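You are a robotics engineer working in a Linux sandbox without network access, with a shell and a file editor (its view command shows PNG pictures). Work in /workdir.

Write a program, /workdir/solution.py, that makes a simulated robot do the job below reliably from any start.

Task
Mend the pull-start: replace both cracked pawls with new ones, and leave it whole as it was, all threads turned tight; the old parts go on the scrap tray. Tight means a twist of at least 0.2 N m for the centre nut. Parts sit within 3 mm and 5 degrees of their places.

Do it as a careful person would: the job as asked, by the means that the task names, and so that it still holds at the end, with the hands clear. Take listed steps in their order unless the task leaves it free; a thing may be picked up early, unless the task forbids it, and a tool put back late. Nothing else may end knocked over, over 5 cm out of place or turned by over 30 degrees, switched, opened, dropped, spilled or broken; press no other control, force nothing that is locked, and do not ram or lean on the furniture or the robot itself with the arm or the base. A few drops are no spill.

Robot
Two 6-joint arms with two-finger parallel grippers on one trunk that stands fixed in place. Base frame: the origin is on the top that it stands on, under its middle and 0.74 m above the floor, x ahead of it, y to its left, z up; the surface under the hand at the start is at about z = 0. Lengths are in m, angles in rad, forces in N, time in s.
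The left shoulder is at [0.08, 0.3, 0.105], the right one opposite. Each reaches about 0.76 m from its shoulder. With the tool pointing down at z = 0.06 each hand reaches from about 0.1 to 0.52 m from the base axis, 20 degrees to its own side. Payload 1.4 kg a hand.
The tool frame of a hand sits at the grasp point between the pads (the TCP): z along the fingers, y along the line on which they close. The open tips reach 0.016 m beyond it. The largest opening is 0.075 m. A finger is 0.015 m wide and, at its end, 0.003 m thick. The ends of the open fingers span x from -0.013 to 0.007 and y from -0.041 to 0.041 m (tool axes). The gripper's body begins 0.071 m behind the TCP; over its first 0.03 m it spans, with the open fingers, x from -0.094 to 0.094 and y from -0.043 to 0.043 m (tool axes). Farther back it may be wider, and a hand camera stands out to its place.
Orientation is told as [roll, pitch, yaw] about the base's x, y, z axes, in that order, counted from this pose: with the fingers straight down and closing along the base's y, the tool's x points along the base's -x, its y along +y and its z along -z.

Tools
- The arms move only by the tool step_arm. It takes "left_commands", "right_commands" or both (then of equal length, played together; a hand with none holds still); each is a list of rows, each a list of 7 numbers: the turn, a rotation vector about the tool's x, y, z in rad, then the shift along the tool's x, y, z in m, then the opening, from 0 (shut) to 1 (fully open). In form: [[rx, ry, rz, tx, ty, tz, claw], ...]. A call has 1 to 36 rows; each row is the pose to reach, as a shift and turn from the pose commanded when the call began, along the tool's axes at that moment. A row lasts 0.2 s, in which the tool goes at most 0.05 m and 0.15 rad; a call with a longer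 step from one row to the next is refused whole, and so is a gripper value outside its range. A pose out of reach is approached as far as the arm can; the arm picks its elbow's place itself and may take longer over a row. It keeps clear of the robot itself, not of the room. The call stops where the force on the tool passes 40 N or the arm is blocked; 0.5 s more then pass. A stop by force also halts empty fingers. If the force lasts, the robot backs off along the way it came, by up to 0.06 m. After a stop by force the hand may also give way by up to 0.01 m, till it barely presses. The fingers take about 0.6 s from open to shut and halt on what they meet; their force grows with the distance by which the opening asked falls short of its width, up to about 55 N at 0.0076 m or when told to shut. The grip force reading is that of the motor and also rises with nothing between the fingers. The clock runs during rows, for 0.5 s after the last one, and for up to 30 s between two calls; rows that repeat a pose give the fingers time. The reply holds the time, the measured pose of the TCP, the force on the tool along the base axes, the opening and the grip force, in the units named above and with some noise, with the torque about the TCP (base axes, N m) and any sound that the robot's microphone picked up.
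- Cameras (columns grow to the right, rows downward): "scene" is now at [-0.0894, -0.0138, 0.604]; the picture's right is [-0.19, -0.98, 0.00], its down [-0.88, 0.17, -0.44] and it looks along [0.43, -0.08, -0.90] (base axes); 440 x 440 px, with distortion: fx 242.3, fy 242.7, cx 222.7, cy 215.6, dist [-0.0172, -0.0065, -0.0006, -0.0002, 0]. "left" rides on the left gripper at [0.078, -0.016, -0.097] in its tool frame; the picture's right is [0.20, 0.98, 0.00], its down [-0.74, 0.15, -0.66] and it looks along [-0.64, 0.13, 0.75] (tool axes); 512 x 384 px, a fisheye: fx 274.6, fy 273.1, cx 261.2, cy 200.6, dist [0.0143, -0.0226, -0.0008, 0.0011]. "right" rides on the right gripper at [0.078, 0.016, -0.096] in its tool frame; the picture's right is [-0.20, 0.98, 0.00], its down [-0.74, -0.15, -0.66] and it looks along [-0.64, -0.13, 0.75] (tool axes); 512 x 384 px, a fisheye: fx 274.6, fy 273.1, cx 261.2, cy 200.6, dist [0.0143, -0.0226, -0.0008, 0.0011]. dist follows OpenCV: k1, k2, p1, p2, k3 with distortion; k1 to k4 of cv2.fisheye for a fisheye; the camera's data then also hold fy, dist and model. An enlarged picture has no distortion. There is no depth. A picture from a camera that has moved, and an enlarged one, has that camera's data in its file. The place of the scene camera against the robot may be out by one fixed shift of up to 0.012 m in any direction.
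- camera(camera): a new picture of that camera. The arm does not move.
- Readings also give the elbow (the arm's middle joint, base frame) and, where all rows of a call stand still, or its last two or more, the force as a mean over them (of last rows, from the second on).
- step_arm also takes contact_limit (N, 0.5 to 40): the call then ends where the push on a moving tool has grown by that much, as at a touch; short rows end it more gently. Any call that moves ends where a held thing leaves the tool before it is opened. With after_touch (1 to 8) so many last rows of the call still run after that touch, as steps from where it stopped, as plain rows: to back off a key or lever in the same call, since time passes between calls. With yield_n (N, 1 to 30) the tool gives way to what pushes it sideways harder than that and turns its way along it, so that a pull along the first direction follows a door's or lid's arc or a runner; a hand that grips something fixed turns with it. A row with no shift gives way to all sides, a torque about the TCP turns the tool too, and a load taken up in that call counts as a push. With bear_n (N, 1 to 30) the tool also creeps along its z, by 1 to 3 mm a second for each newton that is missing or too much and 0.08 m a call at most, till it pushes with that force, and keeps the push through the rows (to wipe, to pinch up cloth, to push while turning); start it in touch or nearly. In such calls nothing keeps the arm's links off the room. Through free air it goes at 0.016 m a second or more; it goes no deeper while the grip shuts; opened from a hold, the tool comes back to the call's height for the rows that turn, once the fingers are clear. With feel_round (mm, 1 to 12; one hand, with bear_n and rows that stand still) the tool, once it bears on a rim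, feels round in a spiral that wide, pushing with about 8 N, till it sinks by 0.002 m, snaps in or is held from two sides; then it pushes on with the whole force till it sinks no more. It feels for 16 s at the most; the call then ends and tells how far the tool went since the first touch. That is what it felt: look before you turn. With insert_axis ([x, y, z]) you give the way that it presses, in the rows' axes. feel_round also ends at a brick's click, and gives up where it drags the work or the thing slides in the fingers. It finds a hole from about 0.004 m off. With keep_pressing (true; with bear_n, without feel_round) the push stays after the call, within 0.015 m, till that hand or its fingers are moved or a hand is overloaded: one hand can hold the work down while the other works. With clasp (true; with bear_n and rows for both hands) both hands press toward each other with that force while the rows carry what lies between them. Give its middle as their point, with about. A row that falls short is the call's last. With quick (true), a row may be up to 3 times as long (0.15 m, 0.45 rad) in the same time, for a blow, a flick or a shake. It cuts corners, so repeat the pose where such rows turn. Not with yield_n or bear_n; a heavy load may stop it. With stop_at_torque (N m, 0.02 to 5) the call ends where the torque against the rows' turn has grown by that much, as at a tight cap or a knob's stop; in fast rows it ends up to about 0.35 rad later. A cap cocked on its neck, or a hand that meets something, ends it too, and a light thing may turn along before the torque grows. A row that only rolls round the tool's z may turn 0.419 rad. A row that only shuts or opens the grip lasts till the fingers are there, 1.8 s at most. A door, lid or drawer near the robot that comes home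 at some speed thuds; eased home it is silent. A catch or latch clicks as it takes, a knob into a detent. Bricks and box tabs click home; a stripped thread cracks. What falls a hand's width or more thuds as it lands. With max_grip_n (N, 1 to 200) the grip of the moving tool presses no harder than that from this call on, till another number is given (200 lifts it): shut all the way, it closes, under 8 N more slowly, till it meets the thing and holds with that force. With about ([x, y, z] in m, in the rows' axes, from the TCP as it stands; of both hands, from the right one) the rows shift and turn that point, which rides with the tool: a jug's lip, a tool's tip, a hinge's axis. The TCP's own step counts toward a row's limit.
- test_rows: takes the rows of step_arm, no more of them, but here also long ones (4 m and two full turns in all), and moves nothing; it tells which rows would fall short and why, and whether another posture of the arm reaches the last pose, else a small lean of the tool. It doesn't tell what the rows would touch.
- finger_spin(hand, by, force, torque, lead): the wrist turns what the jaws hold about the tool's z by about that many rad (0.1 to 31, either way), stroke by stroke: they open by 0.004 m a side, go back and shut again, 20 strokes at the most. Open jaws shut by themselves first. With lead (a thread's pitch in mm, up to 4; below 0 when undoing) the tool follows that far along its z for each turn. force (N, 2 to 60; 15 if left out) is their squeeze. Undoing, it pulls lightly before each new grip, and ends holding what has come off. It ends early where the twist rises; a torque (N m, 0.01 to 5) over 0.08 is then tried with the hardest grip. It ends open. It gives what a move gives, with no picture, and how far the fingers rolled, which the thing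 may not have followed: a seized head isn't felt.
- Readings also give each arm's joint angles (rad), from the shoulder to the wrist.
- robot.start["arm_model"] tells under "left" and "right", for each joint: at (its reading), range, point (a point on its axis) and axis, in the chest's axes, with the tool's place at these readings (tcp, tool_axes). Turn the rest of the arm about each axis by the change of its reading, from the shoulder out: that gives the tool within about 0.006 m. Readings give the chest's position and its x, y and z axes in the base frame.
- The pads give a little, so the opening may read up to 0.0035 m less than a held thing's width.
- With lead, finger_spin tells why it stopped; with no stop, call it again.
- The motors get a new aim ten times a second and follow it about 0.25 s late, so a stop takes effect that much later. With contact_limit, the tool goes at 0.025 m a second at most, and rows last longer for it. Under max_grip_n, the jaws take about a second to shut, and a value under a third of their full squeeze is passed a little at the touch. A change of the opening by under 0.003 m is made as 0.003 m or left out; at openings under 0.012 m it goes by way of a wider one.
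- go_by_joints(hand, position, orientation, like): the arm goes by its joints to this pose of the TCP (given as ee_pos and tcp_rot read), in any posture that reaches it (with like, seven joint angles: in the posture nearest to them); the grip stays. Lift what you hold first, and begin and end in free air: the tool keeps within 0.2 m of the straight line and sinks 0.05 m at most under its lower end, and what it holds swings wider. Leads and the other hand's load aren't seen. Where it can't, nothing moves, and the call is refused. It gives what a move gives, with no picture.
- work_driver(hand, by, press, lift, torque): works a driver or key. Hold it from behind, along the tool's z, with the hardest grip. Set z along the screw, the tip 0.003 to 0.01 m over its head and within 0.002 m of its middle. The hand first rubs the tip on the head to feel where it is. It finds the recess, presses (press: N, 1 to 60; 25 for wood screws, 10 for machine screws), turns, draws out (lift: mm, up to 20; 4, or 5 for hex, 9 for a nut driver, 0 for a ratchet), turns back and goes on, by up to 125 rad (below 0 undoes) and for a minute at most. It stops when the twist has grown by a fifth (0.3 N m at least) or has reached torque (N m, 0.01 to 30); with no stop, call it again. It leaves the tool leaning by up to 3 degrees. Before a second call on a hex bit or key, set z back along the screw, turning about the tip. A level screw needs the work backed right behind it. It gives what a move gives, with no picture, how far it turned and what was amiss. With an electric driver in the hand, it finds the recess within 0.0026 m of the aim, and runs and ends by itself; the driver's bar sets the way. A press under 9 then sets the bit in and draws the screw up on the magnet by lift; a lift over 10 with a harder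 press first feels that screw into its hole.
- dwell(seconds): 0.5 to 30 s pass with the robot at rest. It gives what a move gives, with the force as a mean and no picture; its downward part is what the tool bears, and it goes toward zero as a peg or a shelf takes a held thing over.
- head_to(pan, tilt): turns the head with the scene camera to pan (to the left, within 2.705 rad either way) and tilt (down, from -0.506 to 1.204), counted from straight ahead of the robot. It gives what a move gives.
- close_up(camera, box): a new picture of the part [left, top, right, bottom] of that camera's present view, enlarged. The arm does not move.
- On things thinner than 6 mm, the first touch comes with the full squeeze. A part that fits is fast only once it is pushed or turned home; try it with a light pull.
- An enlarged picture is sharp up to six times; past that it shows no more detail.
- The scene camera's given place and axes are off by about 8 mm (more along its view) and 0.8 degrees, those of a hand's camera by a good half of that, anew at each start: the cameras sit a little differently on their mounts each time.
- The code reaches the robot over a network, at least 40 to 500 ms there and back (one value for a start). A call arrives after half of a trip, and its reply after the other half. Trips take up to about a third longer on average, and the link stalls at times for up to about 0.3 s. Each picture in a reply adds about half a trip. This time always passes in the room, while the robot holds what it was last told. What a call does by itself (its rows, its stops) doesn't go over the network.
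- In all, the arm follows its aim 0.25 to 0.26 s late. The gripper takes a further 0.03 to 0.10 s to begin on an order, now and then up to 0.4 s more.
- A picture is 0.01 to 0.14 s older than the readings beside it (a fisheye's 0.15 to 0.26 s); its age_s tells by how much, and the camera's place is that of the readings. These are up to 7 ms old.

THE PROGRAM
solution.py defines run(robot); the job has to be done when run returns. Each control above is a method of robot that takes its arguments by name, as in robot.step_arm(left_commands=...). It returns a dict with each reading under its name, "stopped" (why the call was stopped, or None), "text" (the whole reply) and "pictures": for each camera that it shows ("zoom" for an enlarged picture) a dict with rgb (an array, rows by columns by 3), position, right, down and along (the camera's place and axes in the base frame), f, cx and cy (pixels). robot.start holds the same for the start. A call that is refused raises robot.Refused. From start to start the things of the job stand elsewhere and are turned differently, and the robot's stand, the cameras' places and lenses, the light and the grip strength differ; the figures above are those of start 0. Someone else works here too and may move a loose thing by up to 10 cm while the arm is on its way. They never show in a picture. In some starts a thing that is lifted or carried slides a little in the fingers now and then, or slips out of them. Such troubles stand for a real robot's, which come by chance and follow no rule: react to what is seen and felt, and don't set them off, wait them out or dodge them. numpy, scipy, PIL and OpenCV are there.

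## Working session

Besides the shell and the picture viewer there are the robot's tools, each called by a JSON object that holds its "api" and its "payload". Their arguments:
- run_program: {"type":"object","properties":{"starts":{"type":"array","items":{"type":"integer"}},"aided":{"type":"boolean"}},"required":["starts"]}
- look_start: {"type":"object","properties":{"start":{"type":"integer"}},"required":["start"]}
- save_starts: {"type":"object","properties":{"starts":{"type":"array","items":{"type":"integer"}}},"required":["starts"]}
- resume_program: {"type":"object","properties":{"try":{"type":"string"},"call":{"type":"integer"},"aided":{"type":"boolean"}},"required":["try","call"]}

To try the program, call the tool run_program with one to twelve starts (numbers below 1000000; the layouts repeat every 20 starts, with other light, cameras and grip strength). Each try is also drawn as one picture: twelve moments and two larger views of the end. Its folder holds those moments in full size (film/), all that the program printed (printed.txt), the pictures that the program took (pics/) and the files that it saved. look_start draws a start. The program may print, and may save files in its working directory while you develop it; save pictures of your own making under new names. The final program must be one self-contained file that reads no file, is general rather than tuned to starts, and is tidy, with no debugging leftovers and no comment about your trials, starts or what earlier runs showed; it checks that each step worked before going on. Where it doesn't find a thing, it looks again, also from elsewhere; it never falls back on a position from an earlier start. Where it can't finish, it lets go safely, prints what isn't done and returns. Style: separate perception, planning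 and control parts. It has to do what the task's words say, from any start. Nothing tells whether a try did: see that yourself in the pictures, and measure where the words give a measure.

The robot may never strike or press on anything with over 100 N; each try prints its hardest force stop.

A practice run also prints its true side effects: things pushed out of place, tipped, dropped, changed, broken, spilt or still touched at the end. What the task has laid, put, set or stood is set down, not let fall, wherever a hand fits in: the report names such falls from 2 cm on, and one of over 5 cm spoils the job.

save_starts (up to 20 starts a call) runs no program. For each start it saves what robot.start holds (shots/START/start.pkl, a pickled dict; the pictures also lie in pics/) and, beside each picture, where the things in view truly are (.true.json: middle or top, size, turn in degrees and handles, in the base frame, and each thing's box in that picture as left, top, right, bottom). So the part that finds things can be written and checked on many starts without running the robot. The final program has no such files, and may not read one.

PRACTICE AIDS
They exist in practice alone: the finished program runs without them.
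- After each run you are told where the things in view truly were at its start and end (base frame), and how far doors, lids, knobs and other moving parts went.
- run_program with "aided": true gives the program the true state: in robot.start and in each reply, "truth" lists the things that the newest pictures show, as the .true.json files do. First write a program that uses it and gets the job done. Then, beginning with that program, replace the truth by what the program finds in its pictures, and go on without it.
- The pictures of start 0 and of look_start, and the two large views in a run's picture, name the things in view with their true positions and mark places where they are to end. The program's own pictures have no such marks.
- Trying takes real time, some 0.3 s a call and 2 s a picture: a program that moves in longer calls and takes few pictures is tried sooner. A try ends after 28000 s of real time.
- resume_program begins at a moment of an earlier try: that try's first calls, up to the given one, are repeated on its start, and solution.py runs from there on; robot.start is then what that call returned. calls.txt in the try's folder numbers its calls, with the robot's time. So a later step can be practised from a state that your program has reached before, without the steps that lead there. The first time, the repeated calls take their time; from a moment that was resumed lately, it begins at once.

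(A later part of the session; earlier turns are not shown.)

```bash
cd /workdir; for s in 351513 351517 351510; do echo == $s; cat runs/043_start$s/printed.txt; ls runs/043_start$s/pics | grep png | tr '\n' ' '; ls runs/043_start$s/film | tr '\n' ' '; done
```

```text
== 351513
Looking for the new pawl.
Both pawls are replaced and the nut is tight.
000_left.png 000_right.png 000_scene.png 004_scene.png 005_zoom.png 006_scene.png 007_zoom.png 008_scene.png 009_zoom.png 010_zoom.png 011_zoom.png 013_scene.png 014_zoom.png 015_left.png 016_zoom.png 017_left.png 019_left.png 022_left.png 024_left.png 027_left.png 028_zoom.png 030_left.png 031_zoom.png 038_left.png 039_zoom.png 044_left.png 045_zoom.png 051_left.png 052_zoom.png 058_left.png 059_zoom.png 066_left.png 067_zoom.png 072_left.png 073_zoom.png 079_left.png 080_zoom.png 085_left.png 086_zoom.png 093_left.png 094_zoom.png 101_left.png 102_zoom.png 110_left.png 116_left.png 117_zoom.png 120_left.png 121_zoom.png 130_left.png 136_left.png 137_zoom.png 139_left.png 140_zoom.png 147_left.png 153_left.png 154_zoom.png 158_scene.png 159_zoom.png 160_right.png 161_zoom.png 162_right.png 164_right.png 166_right.png 169_right.png 171_right.png 172_zoom.png 177_right.png 180_right.png 181_zoom.png 186_right.png 187_zoom.png 191_left.png 192_zoom.png 196_left.png 199_left.png 200_zoom.png 205_left.png 206_zoom.png 210_right.png 211_zoom.png 219_right.png 220_zoom.png 224_left.png 225_zoom.png 228_scene.png 229_zoom.png 230_scene.png 231_zoom.png 232_scene.png 233_zoom.png 234_zoom.png 236_left.png 237_zoom.png 241_left.png 242_zoom.png 249_left.png 250_zoom.png 252_left.png 253_zoom.png 258_left.png 259_zoom.png 269_left.png 270_zoom.png 273_left.png 274_zoom.png 280_left.png 281_zoom.png 292_left.png 293_zoom.png 295_left.png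 296_zoom.png 302_left.png 304_zoom.png 311_left.png 312_zoom.png 314_left.png 315_zoom.png 321_left.png 322_zoom.png 329_left.png 330_zoom.png 332_left.png 333_zoom.png 335_left.png 336_zoom.png 341_left.png 342_zoom.png 346_left.png 347_zoom.png 351_left.png 353_zoom.png 357_left.png 358_zoom.png 363_left.png 364_zoom.png 369_left.png 370_zoom.png 374_left.png 375_zoom.png 380_left.png 381_zoom.png 387_left.png 388_zoom.png 390_scene.png 391_zoom.png 393_right.png 395_right.png 404_left.png 405_zoom.png 407_left.png 408_zoom.png 416_left.png 417_zoom.png 424_left.png 425_zoom.png 433_left.png 434_zoom.png 441_left.png 442_zoom.png 456_scene.png 457_zoom.png 00_0s.png 01_19s.png 02_56s.png 03_96s.png 04_141s.png 05_204s.png 06_275s.png 07_332s.png 08_456s.png 09_538s.png 10_604s.png 11_652s.png == 351517
Looking for the cracked pawl.
Both pawls are replaced and the nut is tight.
000_left.png 000_right.png 000_scene.png 004_scene.png 005_zoom.png 006_scene.png 007_zoom.png 008_scene.png 009_zoom.png 010_zoom.png 011_zoom.png 012_zoom.png 013_zoom.png 015_scene.png 016_zoom.png 017_left.png 018_zoom.png 019_left.png 021_left.png 024_left.png 026_left.png 029_left.png 030_zoom.png 032_left.png 033_zoom.png 038_left.png 039_zoom.png 047_left.png 048_zoom.png 055_left.png 056_zoom.png 062_left.png 063_zoom.png 068_left.png 069_zoom.png 076_left.png 077_zoom.png 083_left.png 084_zoom.png 092_left.png 093_zoom.png 099_left.png 100_zoom.png 108_left.png 114_left.png 115_zoom.png 118_left.png 119_zoom.png 123_left.png 129_left.png 130_zoom.png 133_left.png 134_zoom.png 138_left.png 144_left.png 145_zoom.png 149_scene.png 150_zoom.png 151_right.png 152_zoom.png 153_right.png 155_right.png 157_right.png 160_right.png 162_right.png 163_zoom.png 169_right.png 171_right.png 172_zoom.png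 177_right.png 178_zoom.png 182_left.png 183_zoom.png 188_left.png 194_left.png 195_zoom.png 199_right.png 200_zoom.png 202_scene.png 203_zoom.png 204_scene.png 205_zoom.png 206_scene.png 207_zoom.png 208_zoom.png 209_zoom.png 211_right.png 212_zoom.png 216_right.png 217_zoom.png 223_right.png 224_zoom.png 226_right.png 227_zoom.png 238_right.png 239_zoom.png 243_left.png 244_zoom.png 248_left.png 249_zoom.png 260_left.png 261_zoom.png 265_right.png 266_zoom.png 275_right.png 276_zoom.png 279_left.png 280_zoom.png 286_left.png 287_zoom.png 297_left.png 298_zoom.png 300_left.png 301_zoom.png 307_left.png 308_zoom.png 318_left.png 319_zoom.png 322_left.png 323_zoom.png 328_left.png 329_zoom.png 339_left.png 340_zoom.png 343_left.png 344_zoom.png 349_left.png 350_zoom.png 359_left.png 360_zoom.png 363_left.png 364_zoom.png 366_left.png 367_zoom.png 372_left.png 373_zoom.png 378_left.png 379_zoom.png 383_left.png 384_zoom.png 388_left.png 389_zoom.png 395_left.png 396_zoom.png 400_left.png 401_zoom.png 405_left.png 406_zoom.png 413_left.png 414_zoom.png 418_left.png 419_zoom.png 421_scene.png 422_zoom.png 424_right.png 426_right.png 434_left.png 435_zoom.png 437_left.png 438_zoom.png 446_left.png 447_zoom.png 457_left.png 458_zoom.png 468_left.png 469_zoom.png 482_scene.png 483_zoom.png 00_0s.png 01_20s.png 02_58s.png 03_94s.png 04_139s.png 05_194s.png 06_274s.png 07_342s.png 08_478s.png 09_561s.png 10_645s.png 11_709s.png == 351510
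The washer slipped out of the left hand.
Looking for the washer.
Both pawls are replaced and the nut is tight.
000_left.png 000_right.png 000_scene.png 004_scene.png 005_zoom.png 006_scene.png 007_zoom.png 008_scene.png 009_zoom.png 010_zoom.png 011_zoom.png 013_scene.png 014_zoom.png 015_left.png 016_zoom.png 017_left.png 020_left.png 022_left.png 025_left.png 027_left.png 028_zoom.png 031_left.png 032_zoom.png 037_left.png 038_zoom.png 044_left.png 045_zoom.png 050_left.png 051_zoom.png 057_left.png 058_zoom.png 063_left.png 064_zoom.png 071_left.png 072_zoom.png 079_left.png 080_zoom.png 086_left.png 087_zoom.png 092_left.png 093_zoom.png 101_left.png 107_left.png 108_zoom.png 111_left.png 112_zoom.png 118_left.png 122_scene.png 123_zoom.png 124_scene.png 125_zoom.png 126_scene.png 127_zoom.png 128_zoom.png 130_left.png 131_zoom.png 136_left.png 142_left.png 143_zoom.png 147_scene.png 148_zoom.png 149_right.png 150_zoom.png 151_right.png 153_right.png 155_right.png 158_right.png 160_right.png 161_zoom.png 168_right.png 170_right.png 171_zoom.png 177_right.png 178_zoom.png 182_left.png 183_zoom.png 187_left.png 191_left.png 192_zoom.png 197_left.png 198_zoom.png 201_left.png 202_zoom.png 209_left.png 210_zoom.png 213_left.png 214_zoom.png 220_left.png 221_zoom.png 231_left.png 232_zoom.png 235_left.png 236_zoom.png 242_left.png 243_zoom.png 254_left.png 255_zoom.png 257_left.png 258_zoom.png 263_left.png 264_zoom.png 272_left.png 273_zoom.png 276_left.png 277_zoom.png 281_left.png 282_zoom.png 293_left.png 294_zoom.png 296_left.png 297_zoom.png 301_left.png 302_zoom.png 312_left.png 313_zoom.png 315_left.png 316_zoom.png 318_left.png 319_zoom.png 324_left.png 325_zoom.png 329_left.png 330_zoom.png 335_left.png 336_zoom.png 341_left.png 342_zoom.png 349_left.png 350_zoom.png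 356_left.png 357_zoom.png 362_left.png 363_zoom.png 369_left.png 370_zoom.png 375_left.png 376_zoom.png 379_scene.png 380_zoom.png 382_right.png 384_right.png 389_left.png 390_zoom.png 392_left.png 393_zoom.png 401_left.png 402_zoom.png 411_left.png 412_zoom.png 424_left.png 425_zoom.png 438_scene.png 439_zoom.png 00_0s.png 01_17s.png 02_56s.png 03_92s.png 04_136s.png 05_172s.png 06_229s.png 07_324s.png 08_450s.png 09_527s.png 10_609s.png 11_650s.png 
```

```bash
cd /workdir; cat > /tmp/mont.py <<'E'
import sys,glob,os
from PIL import Image, ImageDraw
def mont(files,labels,out,cols=4,w=380,h=380):
    rows=(len(files)+cols-1)//cols
    M=Image.new('RGB',(cols*w,rows*h))
    for i,(f,l) in enumerate(zip(files,labels)):
        im=Image.open(f).convert('RGB'); im.thumbnail((w,h))
        ImageDraw.Draw(im).text((4,4),l,fill=(255,0,0))
        M.paste(im,((i%cols)*w,(i//cols)*h))
    M.save(out)
if __name__=='__main__':
    run=sys.argv[1]
    ds=sorted(glob.glob(f'runs/{run}_start*'))
    fs=[sorted(glob.glob(d+'/pics/*_zoom.png'))[-1] for d in ds]
    mont(fs,[d.split('start')[-1] for d in ds],f'/tmp/end_{run}.png')
E
python3 /tmp/mont.py 043
python3 - <<'E'
import sys; sys.path.insert(0,'/tmp')
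from mont import mont
a='/workdir/runs/043_start351513/pics/'; b='/workdir/runs/043_start351517/pics/'
fs=[a+x for x in ['009_zoom.png','220_zoom.png','225_zoom.png','233_zoom.png','234_zoom.png','237_zoom.png']]+[b+x for x in ['150_zoom.png','195_zoom.png','200_zoom.png','207_zoom.png','208_zoom.png','212_zoom.png']]
mont(fs,[f.split('start')[-1] for f in fs],'/tmp/ev_043.png',cols=3,w=480,h=380)
E
```

```text
(no output)
```

View /tmp/end_043.png

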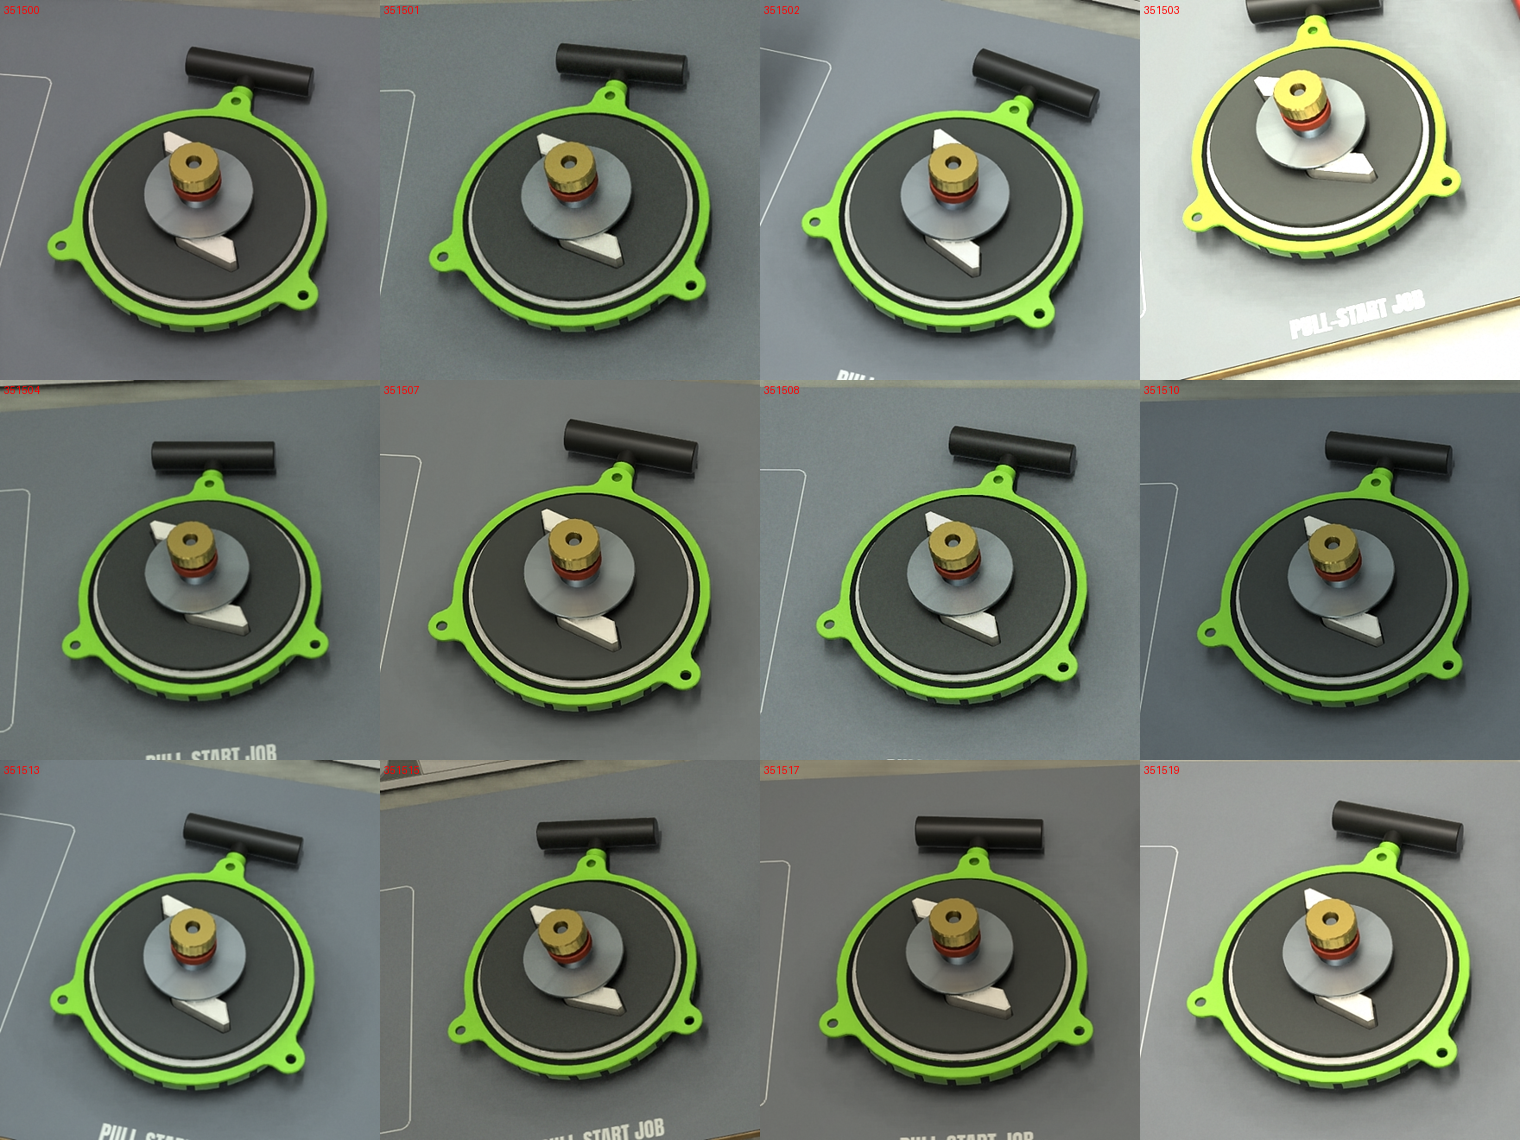

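View /tmp/ev_043.png

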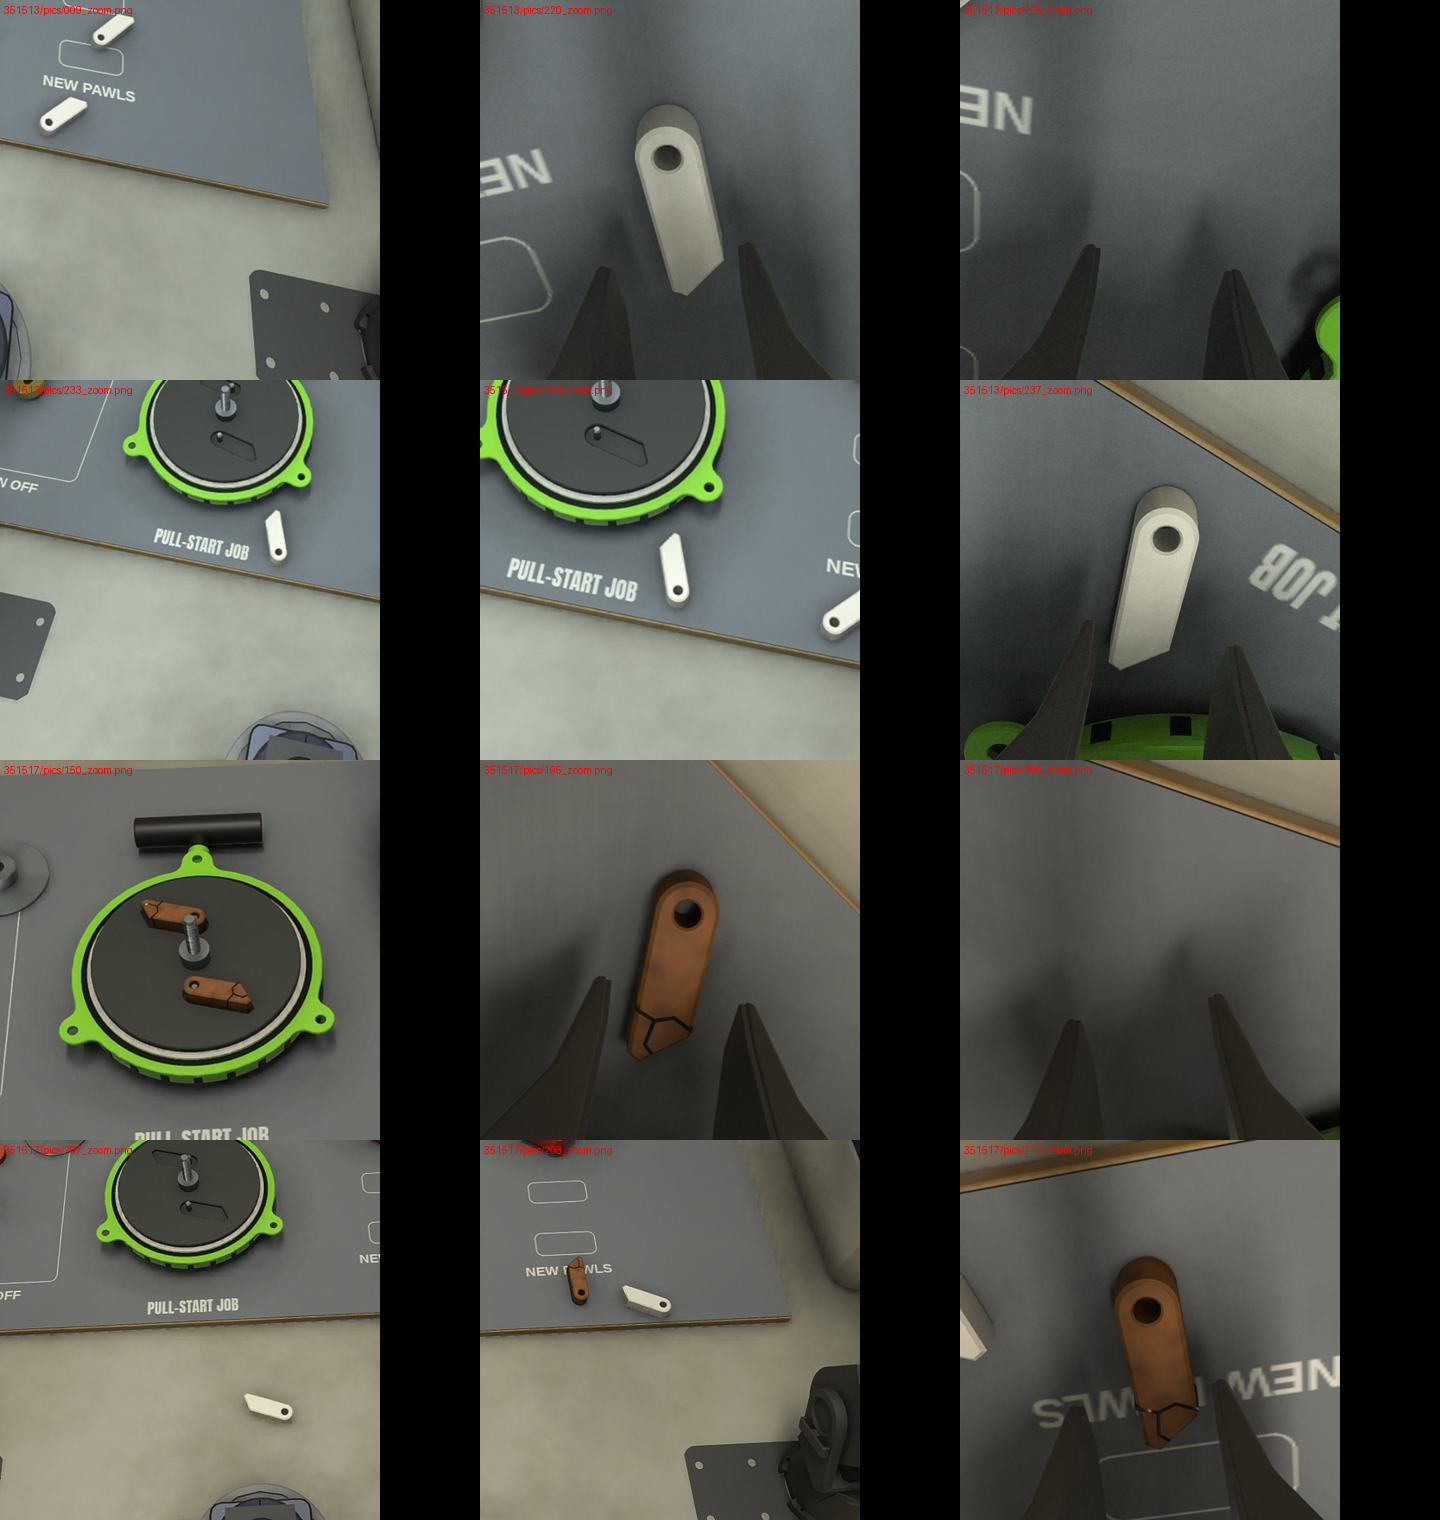

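{"api": "run_program", "payload": {"starts": [772405,772406,772409,772411,772412,772414,772416,772418]}}

```text
start 772405: the program ran to its end; ended at 653 s after 395 calls; force stops 0; side effects: none; picture: runs/044_start772405/film.png
truly, at the start (base frame, m): white pawl middle [0.241, -0.171, 0.017], turned -127.0 degrees; white pawl middle [0.28, -0.134, 0.017], turned -90.0 degrees; pawl retainer middle [0.265, 0.05, 0.059], turned -90.0 degrees; centre nut middle [0.265, 0.05, 0.079], turned -90.0 degrees; cracked pawl middle [0.236, 0.036, 0.047], turned -105.0 degrees; cracked pawl middle [0.294, 0.064, 0.047], turned 75.0 degrees; scrap tray middle [0.375, -0.155, 0.024], turned -90.0 degrees; blue t-shirt middle [0.326, -0.467, 0.05], its own corners (two of the hem, then the upper outer ends) [[0.369, -0.368, 0.006], [0.35, -0.4, 0.005], [0.286, -0.37, 0.034], [0.301, -0.37, 0.008]], the middle of its top edge [0.305, -0.525, 0.082], 12% lying open; washing basket middle [0.32, -0.47, 0.045], turned 0.0 degrees; pull-start job board middle [0.3, 0.05, 0.005], turned -90.0 degrees; pull-start middle [0.291, 0.05, 0.046], turned -90.0 degrees; pull-start leaflet middle [0.58, 0.049, 0.133], turned -91.0 degrees
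truly, at the end (base frame, m): white pawl middle [0.301, 0.06, 0.047], turned 67.0 degrees; white pawl middle [0.24, 0.04, 0.047], turned -112.0 degrees; pawl retainer middle [0.27, 0.05, 0.059], turned -97.0 degrees; friction washer middle [0.27, 0.05, 0.068], turned -101.0 degrees; centre nut middle [0.27, 0.05, 0.079], turned -50.0 degrees; cracked pawl middle [0.373, -0.13, 0.021], turned -135.0 degrees; cracked pawl middle [0.373, -0.179, 0.021], turned 0.0 degrees; scrap tray middle [0.375, -0.155, 0.024], turned -90.0 degrees; blue t-shirt middle [0.326, -0.467, 0.05], its own corners (two of the hem, then the upper outer ends) [[0.369, -0.368, 0.006], [0.35, -0.4, 0.005], [0.286, -0.37, 0.034], [0.301, -0.37, 0.008]], the middle of its top edge [0.305, -0.525, 0.082], 12% lying open; washing basket middle [0.32, -0.47, 0.045], turned 0.0 degrees; pull-start middle [0.296, 0.046, 0.046], turned -97.0 degrees; pull-start job board middle [0.3, 0.05, 0.005], turned -90.0 degrees; pull-start leaflet middle [0.58, 0.049, 0.133], turned -91.0 degrees
Both pawls are replaced and the nut is tight.

start 772406: the program ran to its end; ended at 650 s after 419 calls; force stops 0; side effects: none; picture: runs/044_start772406/film.png
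truly, at the start (base frame, m): white pawl middle [0.149, -0.035, 0.017], turned 131.0 degrees; white pawl middle [0.305, -0.105, 0.017], turned 125.0 degrees; pawl retainer middle [0.265, 0.1, 0.059], turned -90.0 degrees; centre nut middle [0.265, 0.1, 0.079], turned -90.0 degrees; cracked pawl middle [0.236, 0.086, 0.047], turned -105.0 degrees; cracked pawl middle [0.294, 0.114, 0.047], turned 75.0 degrees; scrap tray middle [0.394, -0.098, 0.024], turned -80.0 degrees; blue t-shirt middle [0.326, -0.417, 0.05], its own corners (two of the hem, then the upper outer ends) [[0.369, -0.318, 0.006], [0.35, -0.35, 0.005], [0.286, -0.32, 0.034], [0.301, -0.32, 0.008]], the middle of its top edge [0.305, -0.475, 0.082], 12% lying open; washing basket middle [0.32, -0.42, 0.045], turned 0.0 degrees; pull-start job board middle [0.3, 0.1, 0.005], turned -90.0 degrees; pull-start middle [0.291, 0.1, 0.046], turned -90.0 degrees; pull-start leaflet middle [0.573, 0.065, 0.133], turned -89.0 degrees
truly, at the end (base frame, m): white pawl middle [0.301, 0.108, 0.047], turned 66.0 degrees; white pawl middle [0.239, 0.089, 0.047], turned -114.0 degrees; pawl retainer middle [0.27, 0.098, 0.059], turned -40.0 degrees; friction washer middle [0.27, 0.099, 0.068], turned -91.0 degrees; centre nut middle [0.27, 0.099, 0.079], turned 161.0 degrees; cracked pawl middle [0.389, -0.073, 0.021], turned -125.0 degrees; cracked pawl middle [0.4, -0.122, 0.021], turned -35.0 degrees; scrap tray middle [0.394, -0.098, 0.024], turned -81.0 degrees; blue t-shirt middle [0.326, -0.417, 0.05], its own corners (two of the hem, then the upper outer ends) [[0.369, -0.318, 0.006], [0.35, -0.35, 0.005], [0.286, -0.32, 0.034], [0.301, -0.32, 0.008]], the middle of its top edge [0.305, -0.475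, 0.082], 12% lying open; washing basket middle [0.32, -0.42, 0.045], turned 0.0 degrees; pull-start middle [0.296, 0.095, 0.046], turned -99.0 degrees; pull-start job board middle [0.3, 0.1, 0.005], turned -90.0 degrees; pull-start leaflet middle [0.573, 0.065, 0.133], turned -89.0 degrees
The retainer slipped out of the left hand.
Looking for the retainer.
Both pawls are replaced and the nut is tight.

start 772409: the program ran to its end; ended at 648 s after 401 calls; force stops 0; side effects: none; picture: runs/044_start772409/film.png
truly, at the start (base frame, m): white pawl middle [0.299, -0.076, 0.017], turned -77.0 degrees; white pawl middle [0.184, -0.105, 0.013], turned -2.0 degrees; pawl retainer middle [0.315, 0.1, 0.059], turned -90.0 degrees; friction washer middle [0.315, 0.1, 0.068], turned -90.0 degrees; centre nut middle [0.315, 0.1, 0.079], turned -90.0 degrees; cracked pawl middle [0.286, 0.086, 0.047], turned -105.0 degrees; cracked pawl middle [0.344, 0.114, 0.047], turned 75.0 degrees; scrap tray middle [0.461, -0.087, 0.024], turned -95.0 degrees; blue t-shirt middle [0.376, -0.417, 0.05], its own corners (two of the hem, then the upper outer ends) [[0.419, -0.318, 0.006], [0.4, -0.35, 0.005], [0.336, -0.32, 0.034], [0.351, -0.32, 0.008]], the middle of its top edge [0.355, -0.475, 0.082], 12% lying open; washing basket middle [0.37, -0.42, 0.045], turned 0.0 degrees; pull-start middle [0.341, 0.1, 0.046], turned -90.0 degrees; pull-start job board middle [0.35, 0.1, 0.005], turned -90.0 degrees; pull-start leaflet middle [0.63, 0.1, 0.133], turned -90.0 degrees
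truly, at the end (base frame, m): white pawl middle [0.346, 0.111, 0.047], turned 69.0 degrees; white pawl middle [0.286, 0.089, 0.047], turned -111.0 degrees; pawl retainer middle [0.316, 0.1, 0.059], turned -96.0 degrees; friction washer middle [0.316, 0.1, 0.068], turned -96.0 degrees; centre nut middle [0.316, 0.1, 0.079], turned -63.0 degrees; cracked pawl middle [0.463, -0.061, 0.021], turned -140.0 degrees; cracked pawl middle [0.458, -0.111, 0.021], turned 130.0 degrees; scrap tray middle [0.461, -0.087, 0.024], turned -95.0 degrees; blue t-shirt middle [0.376, -0.417, 0.05], its own corners (two of the hem, then the upper outer ends) [[0.419, -0.318, 0.006], [0.4, -0.35, 0.005], [0.336, -0.32, 0.034], [0.351, -0.32, 0.008]], the middle of its top edge [0.355, -0.475, 0.082], 12% lying open; washing basket middle [0.37, -0.42, 0.045], turned 0.0 degrees; pull-start middle [0.342, 0.098, 0.046], turned -95.0 degrees; pull-start job board middle [0.35, 0.1, 0.005], turned -90.0 degrees; pull-start leaflet middle [0.63, 0.1, 0.133], turned -90.0 degrees
Both pawls are replaced and the nut is tight.

start 772411: the program ran to its end; ended at 744 s after 398 calls; force stops 0; side effects: none; picture: runs/044_start772411/film.png
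truly, at the start (base frame, m): white pawl middle [0.151, -0.099, 0.017], turned -76.0 degrees; white pawl middle [0.235, -0.103, 0.017], turned -39.0 degrees; pawl retainer middle [0.265, 0.1, 0.059], turned -90.0 degrees; centre nut middle [0.265, 0.1, 0.079], turned -90.0 degrees; cracked pawl middle [0.236, 0.086, 0.047], turned -105.0 degrees; cracked pawl middle [0.294, 0.114, 0.047], turned 75.0 degrees; scrap tray middle [0.411, -0.118, 0.024], turned -106.0 degrees; blue t-shirt middle [0.326, -0.417, 0.05], its own corners (two of the hem, then the upper outer ends) [[0.369, -0.318, 0.006], [0.35, -0.35, 0.005], [0.286, -0.32, 0.034], [0.301, -0.32, 0.008]], the middle of its top edge [0.305, -0.475, 0.082], 12% lying open; washing basket middle [0.32, -0.42, 0.045], turned 0.0 degrees; pull-start job board middle [0.3, 0.1, 0.005], turned -90.0 degrees; pull-start middle [0.291, 0.1, 0.046], turned -90.0 degrees; pull-start leaflet middle [0.58, 0.1, 0.133], turned -90.0 degrees
truly, at the end (base frame, m): white pawl middle [0.24, 0.091, 0.047], turned -115.0 degrees; white pawl middle [0.301, 0.107, 0.047], turned 65.0 degrees; pawl retainer middle [0.271, 0.099, 0.059], turned -97.0 degrees; friction washer middle [0.27, 0.099, 0.068], turned -99.0 degrees; centre nut middle [0.27, 0.099, 0.079], turned -63.0 degrees; cracked pawl middle [0.417, -0.093, 0.021], turned -151.0 degrees; cracked pawl middle [0.404, -0.14, 0.021], turned 74.0 degrees; scrap tray middle [0.411, -0.118, 0.024], turned -106.0 degrees; blue t-shirt middle [0.326, -0.417, 0.05], its own corners (two of the hem, then the upper outer ends) [[0.369, -0.318, 0.006], [0.35, -0.35, 0.005], [0.286, -0.32, 0.034], [0.301, -0.32, 0.008]], the middle of its top edge [0.305, -0.475,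 0.082], 12% lying open; washing basket middle [0.32, -0.42, 0.045], turned 0.0 degrees; pull-start middle [0.296, 0.094, 0.046], turned -100.0 degrees; pull-start job board middle [0.3, 0.1, 0.005], turned -90.0 degrees; pull-start leaflet middle [0.58, 0.1, 0.133], turned -90.0 degrees
Both pawls are replaced and the nut is tight.

start 772412: the program ran to its end; ended at 694 s after 434 calls; force stops 0; side effects: none; picture: runs/044_start772412/film.png
truly, at the start (base frame, m): white pawl middle [0.221, -0.083, 0.017], turned 48.0 degrees; white pawl middle [0.325, -0.046, 0.017], turned 97.0 degrees; pawl retainer middle [0.315, 0.15, 0.059], turned -90.0 degrees; friction washer middle [0.315, 0.15, 0.068], turned -90.0 degrees; centre nut middle [0.315, 0.15, 0.079], turned -90.0 degrees; cracked pawl middle [0.286, 0.136, 0.047], turned -105.0 degrees; cracked pawl middle [0.344, 0.164, 0.047], turned 75.0 degrees; scrap tray middle [0.425, -0.055, 0.024], turned -90.0 degrees; blue t-shirt middle [0.376, -0.367, 0.049], its own corners (two of the hem, then the upper outer ends) [[0.419, -0.268, 0.006], [0.4, -0.3, 0.005], [0.336, -0.27, 0.035], [0.351, -0.27, 0.008]], the middle of its top edge [0.354, -0.426, 0.082], 12% lying open; washing basket middle [0.37, -0.37, 0.045], turned 0.0 degrees; pull-start middle [0.341, 0.15, 0.046], turned -90.0 degrees; pull-start job board middle [0.35, 0.15, 0.005], turned -90.0 degrees; pull-start leaflet middle [0.633, 0.134, 0.133], turned -92.0 degrees
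truly, at the end (base frame, m): white pawl middle [0.35, 0.159, 0.047], turned 65.0 degrees; white pawl middle [0.288, 0.141, 0.047], turned -114.0 degrees; pawl retainer middle [0.319, 0.15, 0.059], turned -98.0 degrees; friction washer middle [0.319, 0.151, 0.068], turned -100.0 degrees; centre nut middle [0.319, 0.151, 0.079], turned -71.0 degrees; cracked pawl middle [0.421, -0.029, 0.021], turned -135.0 degrees; cracked pawl middle [0.424, -0.079, 0.021], turned -45.0 degrees; scrap tray middle [0.425, -0.055, 0.024], turned -90.0 degrees; blue t-shirt middle [0.376, -0.367, 0.05], its own corners (two of the hem, then the upper outer ends) [[0.419, -0.268, 0.006], [0.4, -0.3, 0.005], [0.337, -0.27, 0.034], [0.351, -0.27, 0.008]], the middle of its top edge [0.354, -0.426, 0.082], 12% lying open; washing basket middle [0.37, -0.37, 0.045], turned 0.0 degrees; pull-start middle [0.345, 0.146, 0.046], turned -99.0 degrees; pull-start job board middle [0.35, 0.15, 0.005], turned -90.0 degrees; pull-start leaflet middle [0.633, 0.134, 0.133], turned -92.0 degrees
Both pawls are replaced and the nut is tight.

start 772414: the program ran to its end; ended at 743 s after 465 calls; force stops 0; side effects: none; picture: runs/044_start772414/film.png
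truly, at the start (base frame, m): white pawl middle [0.284, -0.026, 0.017], turned 8.0 degrees; white pawl middle [0.184, -0.116, 0.017], turned -73.0 degrees; pawl retainer middle [0.265, 0.1, 0.059], turned -90.0 degrees; centre nut middle [0.265, 0.1, 0.079], turned -90.0 degrees; cracked pawl middle [0.236, 0.086, 0.047], turned -105.0 degrees; cracked pawl middle [0.294, 0.114, 0.047], turned 75.0 degrees; scrap tray middle [0.375, -0.105, 0.024], turned -90.0 degrees; blue t-shirt middle [0.326, -0.417, 0.05], its own corners (two of the hem, then the upper outer ends) [[0.369, -0.318, 0.006], [0.35, -0.35, 0.005], [0.286, -0.32, 0.034], [0.301, -0.32, 0.008]], the middle of its top edge [0.305, -0.475, 0.082], 12% lying open; washing basket middle [0.32, -0.42, 0.045], turned 0.0 degrees; pull-start leaflet middle [0.573, 0.116, 0.133], turned -92.0 degrees; pull-start job board middle [0.3, 0.1, 0.005], turned -90.0 degrees; pull-start middle [0.291, 0.1, 0.046], turned -90.0 degrees
truly, at the end (base frame, m): white pawl middle [0.24, 0.093, 0.047], turned -115.0 degrees; white pawl middle [0.302, 0.11, 0.047], turned 65.0 degrees; pawl retainer middle [0.271, 0.101, 0.059], turned -100.0 degrees; friction washer middle [0.271, 0.101, 0.068], turned -100.0 degrees; centre nut middle [0.271, 0.102, 0.079], turned -54.0 degrees; cracked pawl middle [0.375, -0.078, 0.021], turned -135.0 degrees; cracked pawl middle [0.38, -0.13, 0.021], turned 135.0 degrees; scrap tray middle [0.375, -0.105, 0.024], turned -90.0 degrees; blue t-shirt middle [0.326, -0.417, 0.05], its own corners (two of the hem, then the upper outer ends) [[0.369, -0.318, 0.006], [0.35, -0.35, 0.005], [0.286, -0.32, 0.034], [0.301, -0.32, 0.008]], the middle of its top edge [0.305, -0.475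, 0.082], 12% lying open; washing basket middle [0.32, -0.42, 0.045], turned 0.0 degrees; pull-start middle [0.297, 0.097, 0.046], turned -100.0 degrees; pull-start job board middle [0.3, 0.1, 0.005], turned -90.0 degrees; pull-start leaflet middle [0.573, 0.116, 0.133], turned -92.0 degrees
Looking for the scrap tray.
Looking for the scrap tray.
Both pawls are replaced and the nut is tight.

start 772416: the program ran to its end; ended at 791 s after 425 calls; force stops 0; side effects: none; picture: runs/044_start772416/film.png
truly, at the start (base frame, m): white pawl middle [0.204, -0.075, 0.017], turned 26.0 degrees; white pawl middle [0.062, -0.088, 0.006], turned -65.0 degrees; pawl retainer middle [0.265, 0.1, 0.059], turned -90.0 degrees; centre nut middle [0.265, 0.1, 0.079], turned -90.0 degrees; cracked pawl middle [0.236, 0.086, 0.047], turned -105.0 degrees; cracked pawl middle [0.294, 0.114, 0.047], turned 75.0 degrees; scrap tray middle [0.375, -0.105, 0.024], turned -90.0 degrees; blue t-shirt middle [0.326, -0.417, 0.05], its own corners (two of the hem, then the upper outer ends) [[0.369, -0.318, 0.006], [0.35, -0.35, 0.005], [0.286, -0.32, 0.034], [0.301, -0.32, 0.008]], the middle of its top edge [0.305, -0.475, 0.082], 12% lying open; washing basket middle [0.32, -0.42, 0.045], turned 0.0 degrees; pull-start job board middle [0.3, 0.1, 0.005], turned -90.0 degrees; pull-start middle [0.291, 0.1, 0.046], turned -90.0 degrees; pull-start leaflet middle [0.575, 0.069, 0.133], turned -88.0 degrees
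truly, at the end (base frame, m): white pawl middle [0.301, 0.111, 0.047], turned 67.0 degrees; white pawl middle [0.24, 0.092, 0.047], turned -113.0 degrees; pawl retainer middle [0.271, 0.101, 0.059], turned -98.0 degrees; friction washer middle [0.27, 0.101, 0.068], turned -98.0 degrees; centre nut middle [0.271, 0.101, 0.079], turned -53.0 degrees; cracked pawl middle [0.373, -0.08, 0.021], turned -135.0 degrees; cracked pawl middle [0.372, -0.13, 0.021], turned 135.0 degrees; scrap tray middle [0.375, -0.105, 0.024], turned -90.0 degrees; blue t-shirt middle [0.326, -0.417, 0.05], its own corners (two of the hem, then the upper outer ends) [[0.369, -0.318, 0.006], [0.35, -0.35, 0.005], [0.286, -0.32, 0.034], [0.301, -0.32, 0.008]], the middle of its top edge [0.305, -0.475, 0.082], 12% lying open; washing basket middle [0.32, -0.42, 0.045], turned 0.0 degrees; pull-start middle [0.296, 0.098, 0.046], turned -98.0 degrees; pull-start job board middle [0.3, 0.1, 0.005], turned -90.0 degrees; pull-start leaflet middle [0.575, 0.069, 0.133], turned -88.0 degrees
Both pawls are replaced and the nut is tight.

start 772418: the program ran to its end; ended at 560 s after 367 calls; force stops 0; side effects: none; picture: runs/044_start772418/film.png
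truly, at the start (base frame, m): white pawl middle [0.178, -0.033, 0.017], turned 178.0 degrees; white pawl middle [0.169, 0.004, 0.017], turned -160.0 degrees; pawl retainer middle [0.265, 0.15, 0.059], turned -90.0 degrees; friction washer middle [0.265, 0.15, 0.068], turned -90.0 degrees; centre nut middle [0.265, 0.15, 0.079], turned -90.0 degrees; cracked pawl middle [0.236, 0.136, 0.047], turned -105.0 degrees; cracked pawl middle [0.294, 0.164, 0.047], turned 75.0 degrees; scrap tray middle [0.335, -0.066, 0.024], turned -111.0 degrees; blue t-shirt middle [0.326, -0.367, 0.05], its own corners (two of the hem, then the upper outer ends) [[0.369, -0.268, 0.006], [0.35, -0.3, 0.005], [0.286, -0.27, 0.035], [0.301, -0.27, 0.008]], the middle of its top edge [0.304, -0.426, 0.082], 12% lying open; washing basket middle [0.32, -0.37, 0.045], turned 0.0 degrees; pull-start job board middle [0.3, 0.15, 0.005], turned -90.0 degrees; pull-start middle [0.291, 0.15, 0.046], turned -90.0 degrees; pull-start leaflet middle [0.58, 0.15, 0.133], turned -90.0 degrees
truly, at the end (base frame, m): white pawl middle [0.235, 0.141, 0.047], turned -112.0 degrees; white pawl middle [0.296, 0.161, 0.047], turned 68.0 degrees; pawl retainer middle [0.265, 0.151, 0.059], turned -96.0 degrees; friction washer middle [0.265, 0.151, 0.068], turned -97.0 degrees; centre nut middle [0.265, 0.151, 0.079], turned -67.0 degrees; cracked pawl middle [0.346, -0.046, 0.021], turned -67.0 degrees; cracked pawl middle [0.323, -0.088, 0.021], turned 113.0 degrees; scrap tray middle [0.335, -0.066, 0.024], turned -112.0 degrees; blue t-shirt middle [0.326, -0.367, 0.05], its own corners (two of the hem, then the upper outer ends) [[0.369, -0.268, 0.006], [0.35, -0.3, 0.005], [0.286, -0.27, 0.034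], [0.301, -0.27, 0.008]], the middle of its top edge [0.304, -0.426, 0.082], 12% lying open; washing basket middle [0.32, -0.37, 0.045], turned 0.0 degrees; pull-start middle [0.291, 0.148, 0.046], turned -97.0 degrees; pull-start job board middle [0.3, 0.15, 0.005], turned -90.0 degrees; pull-start leaflet middle [0.58, 0.15, 0.133], turned -90.0 degrees
Both pawls are replaced and the nut is tight.
```

```bash
cd /workdir; python3 /tmp/mont.py 044; ls runs/044_start772414/pics | grep png | tr '\n' ' '; echo; grep -n "Looking for the scrap\|Looking for the" solution.py; sed -n 160,260p runs/044_start772414/calls.txt | cut -c1-110
```

```text
000_left.png 000_right.png 000_scene.png 004_scene.png 005_zoom.png 006_scene.png 007_zoom.png 008_scene.png 009_zoom.png 010_zoom.png 011_zoom.png 012_zoom.png 014_scene.png 015_zoom.png 016_left.png 017_zoom.png 018_left.png 020_left.png 023_left.png 025_left.png 028_left.png 029_zoom.png 031_left.png 032_zoom.png 037_left.png 038_zoom.png 045_left.png 046_zoom.png 053_left.png 054_zoom.png 061_left.png 062_zoom.png 068_left.png 069_zoom.png 076_left.png 077_zoom.png 084_left.png 085_zoom.png 092_left.png 093_zoom.png 099_left.png 100_zoom.png 111_left.png 117_left.png 118_zoom.png 121_left.png 122_zoom.png 129_left.png 135_left.png 136_zoom.png 138_left.png 139_zoom.png 144_left.png 150_left.png 151_zoom.png 155_scene.png 156_zoom.png 157_right.png 158_zoom.png 159_right.png 161_right.png 163_right.png 166_right.png 168_right.png 169_zoom.png 173_right.png 176_right.png 177_zoom.png 182_right.png 183_zoom.png 187_left.png 188_zoom.png 192_left.png 195_left.png 196_zoom.png 198_scene.png 199_zoom.png 200_scene.png 201_zoom.png 203_left.png 204_zoom.png 206_scene.png 207_zoom.png 208_scene.png 209_zoom.png 211_left.png 212_zoom.png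 217_left.png 218_zoom.png 221_left.png 222_zoom.png 229_right.png 230_zoom.png 237_right.png 238_zoom.png 242_left.png 243_zoom.png 249_left.png 250_zoom.png 260_left.png 261_zoom.png 264_left.png 265_zoom.png 273_left.png 274_zoom.png 285_left.png 286_zoom.png 289_left.png 290_zoom.png 297_left.png 298_zoom.png 309_left.png 310_zoom.png 312_left.png 313_zoom.png 318_left.png 319_zoom.png 329_left.png 330_zoom.png 338_left.png 339_zoom.png 350_left.png 351_zoom.png 353_left.png 354_zoom.png 358_left.png 359_zoom.png 369_left.png 370_zoom.png 372_left.png 373_zoom.png 375_left.png 376_zoom.png 380_left.png 381_zoom.png 388_left.png 389_zoom.png 394_left.png 395_zoom.png 401_left.png 402_zoom.png 406_left.png 407_zoom.png 411_left.png 412_zoom.png 418_left.png 419_zoom.png 423_left.png 424_zoom.png 430_left.png 431_zoom.png 434_scene.png 435_zoom.png 437_right.png 439_right.png 443_left.png 444_zoom.png 446_left.png 447_zoom.png 455_left.png 456_zoom.png 466_left.png 467_zoom.png 475_left.png 476_zoom.png 485_left.png 486_zoom.png 498_left.png 499_zoom.png 512_scene.png 513_zoom.png 
1876:        print(f"Looking for the {thing.kind.name}.")
160 244.6 s step_arm
161 246.6 s step_arm
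162 246.8 s camera
163 250.5 s step_arm
164 250.8 s camera
165 250.9 s close_up
166 256.4 s step_arm
167 256.5 s camera
168 256.7 s close_up
169 256.9 s camera
170 257.3 s close_up
171 262.6 s step_arm
172 262.8 s camera
173 262.9 s close_up
174 268.4 s step_arm
175 268.5 s camera
176 268.7 s close_up
177 268.9 s camera
178 269.2 s close_up
179 274.5 s step_arm
180 274.6 s camera
181 274.8 s close_up
182 276.7 s step_arm
183 278.8 s step_arm
184 279.8 s step_arm
185 281.4 s step_arm
186 281.5 s camera
187 281.7 s close_up
188 285.8 s step_arm
189 285.9 s camera
190 286.1 s close_up
191 287.9 s step_arm
192 288.9 s step_arm
193 290.6 s step_arm
194 296.6 s step_arm
195 301.6 s step_arm
196 301.8 s camera
197 301.9 s close_up
198 303.7 s step_arm
199 305.4 s step_arm
200 310.1 s step_arm
201 312.2 s step_arm
202 313.4 s step_arm
203 315.1 s step_arm
204 315.2 s camera
205 315.4 s close_up
206 319.8 s step_arm
207 326.0 s step_arm
208 326.1 s camera
209 326.4 s close_up
210 328.2 s step_arm
211 329.6 s step_arm
212 337.7 s step_arm
213 339.3 s step_arm
214 339.5 s camera
215 339.8 s close_up
216 341.3 s step_arm
217 342.7 s step_arm
218 344.1 s step_arm
219 345.6 s step_arm
220 347.0 s step_arm
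221 349.1 s step_arm
222 350.5 s step_arm
223 351.7 s step_arm
224 353.3 s step_arm
225 353.4 s camera
226 353.7 s close_up
227 357.9 s step_arm
228 358.1 s camera
229 358.2 s close_up
230 360.2 s step_arm
231 361.7 s step_arm
232 363.1 s step_arm
233 364.6 s step_arm
234 366.0 s step_arm
235 367.4 s step_arm
236 373.2 s step_arm
237 373.3 s camera
238 373.6 s close_up
239 375.1 s step_arm
240 376.5 s step_arm
241 377.9 s step_arm
242 379.4 s step_arm
243 380.8 s step_arm
244 382.7 s step_arm
245 384.1 s step_arm
246 385.1 s step_arm
247 386.8 s step_arm
248 386.9 s camera
249 387.2 s close_up
250 403.4 s step_arm
251 403.5 s camera
252 403.7 s close_up
253 405.4 s step_arm
254 406.8 s step_arm
255 408.3 s step_arm
256 409.7 s step_arm
257 411.1 s step_arm
258 415.0 s step_arm
259 415.2 s camera
260 415.4 s close_up
```

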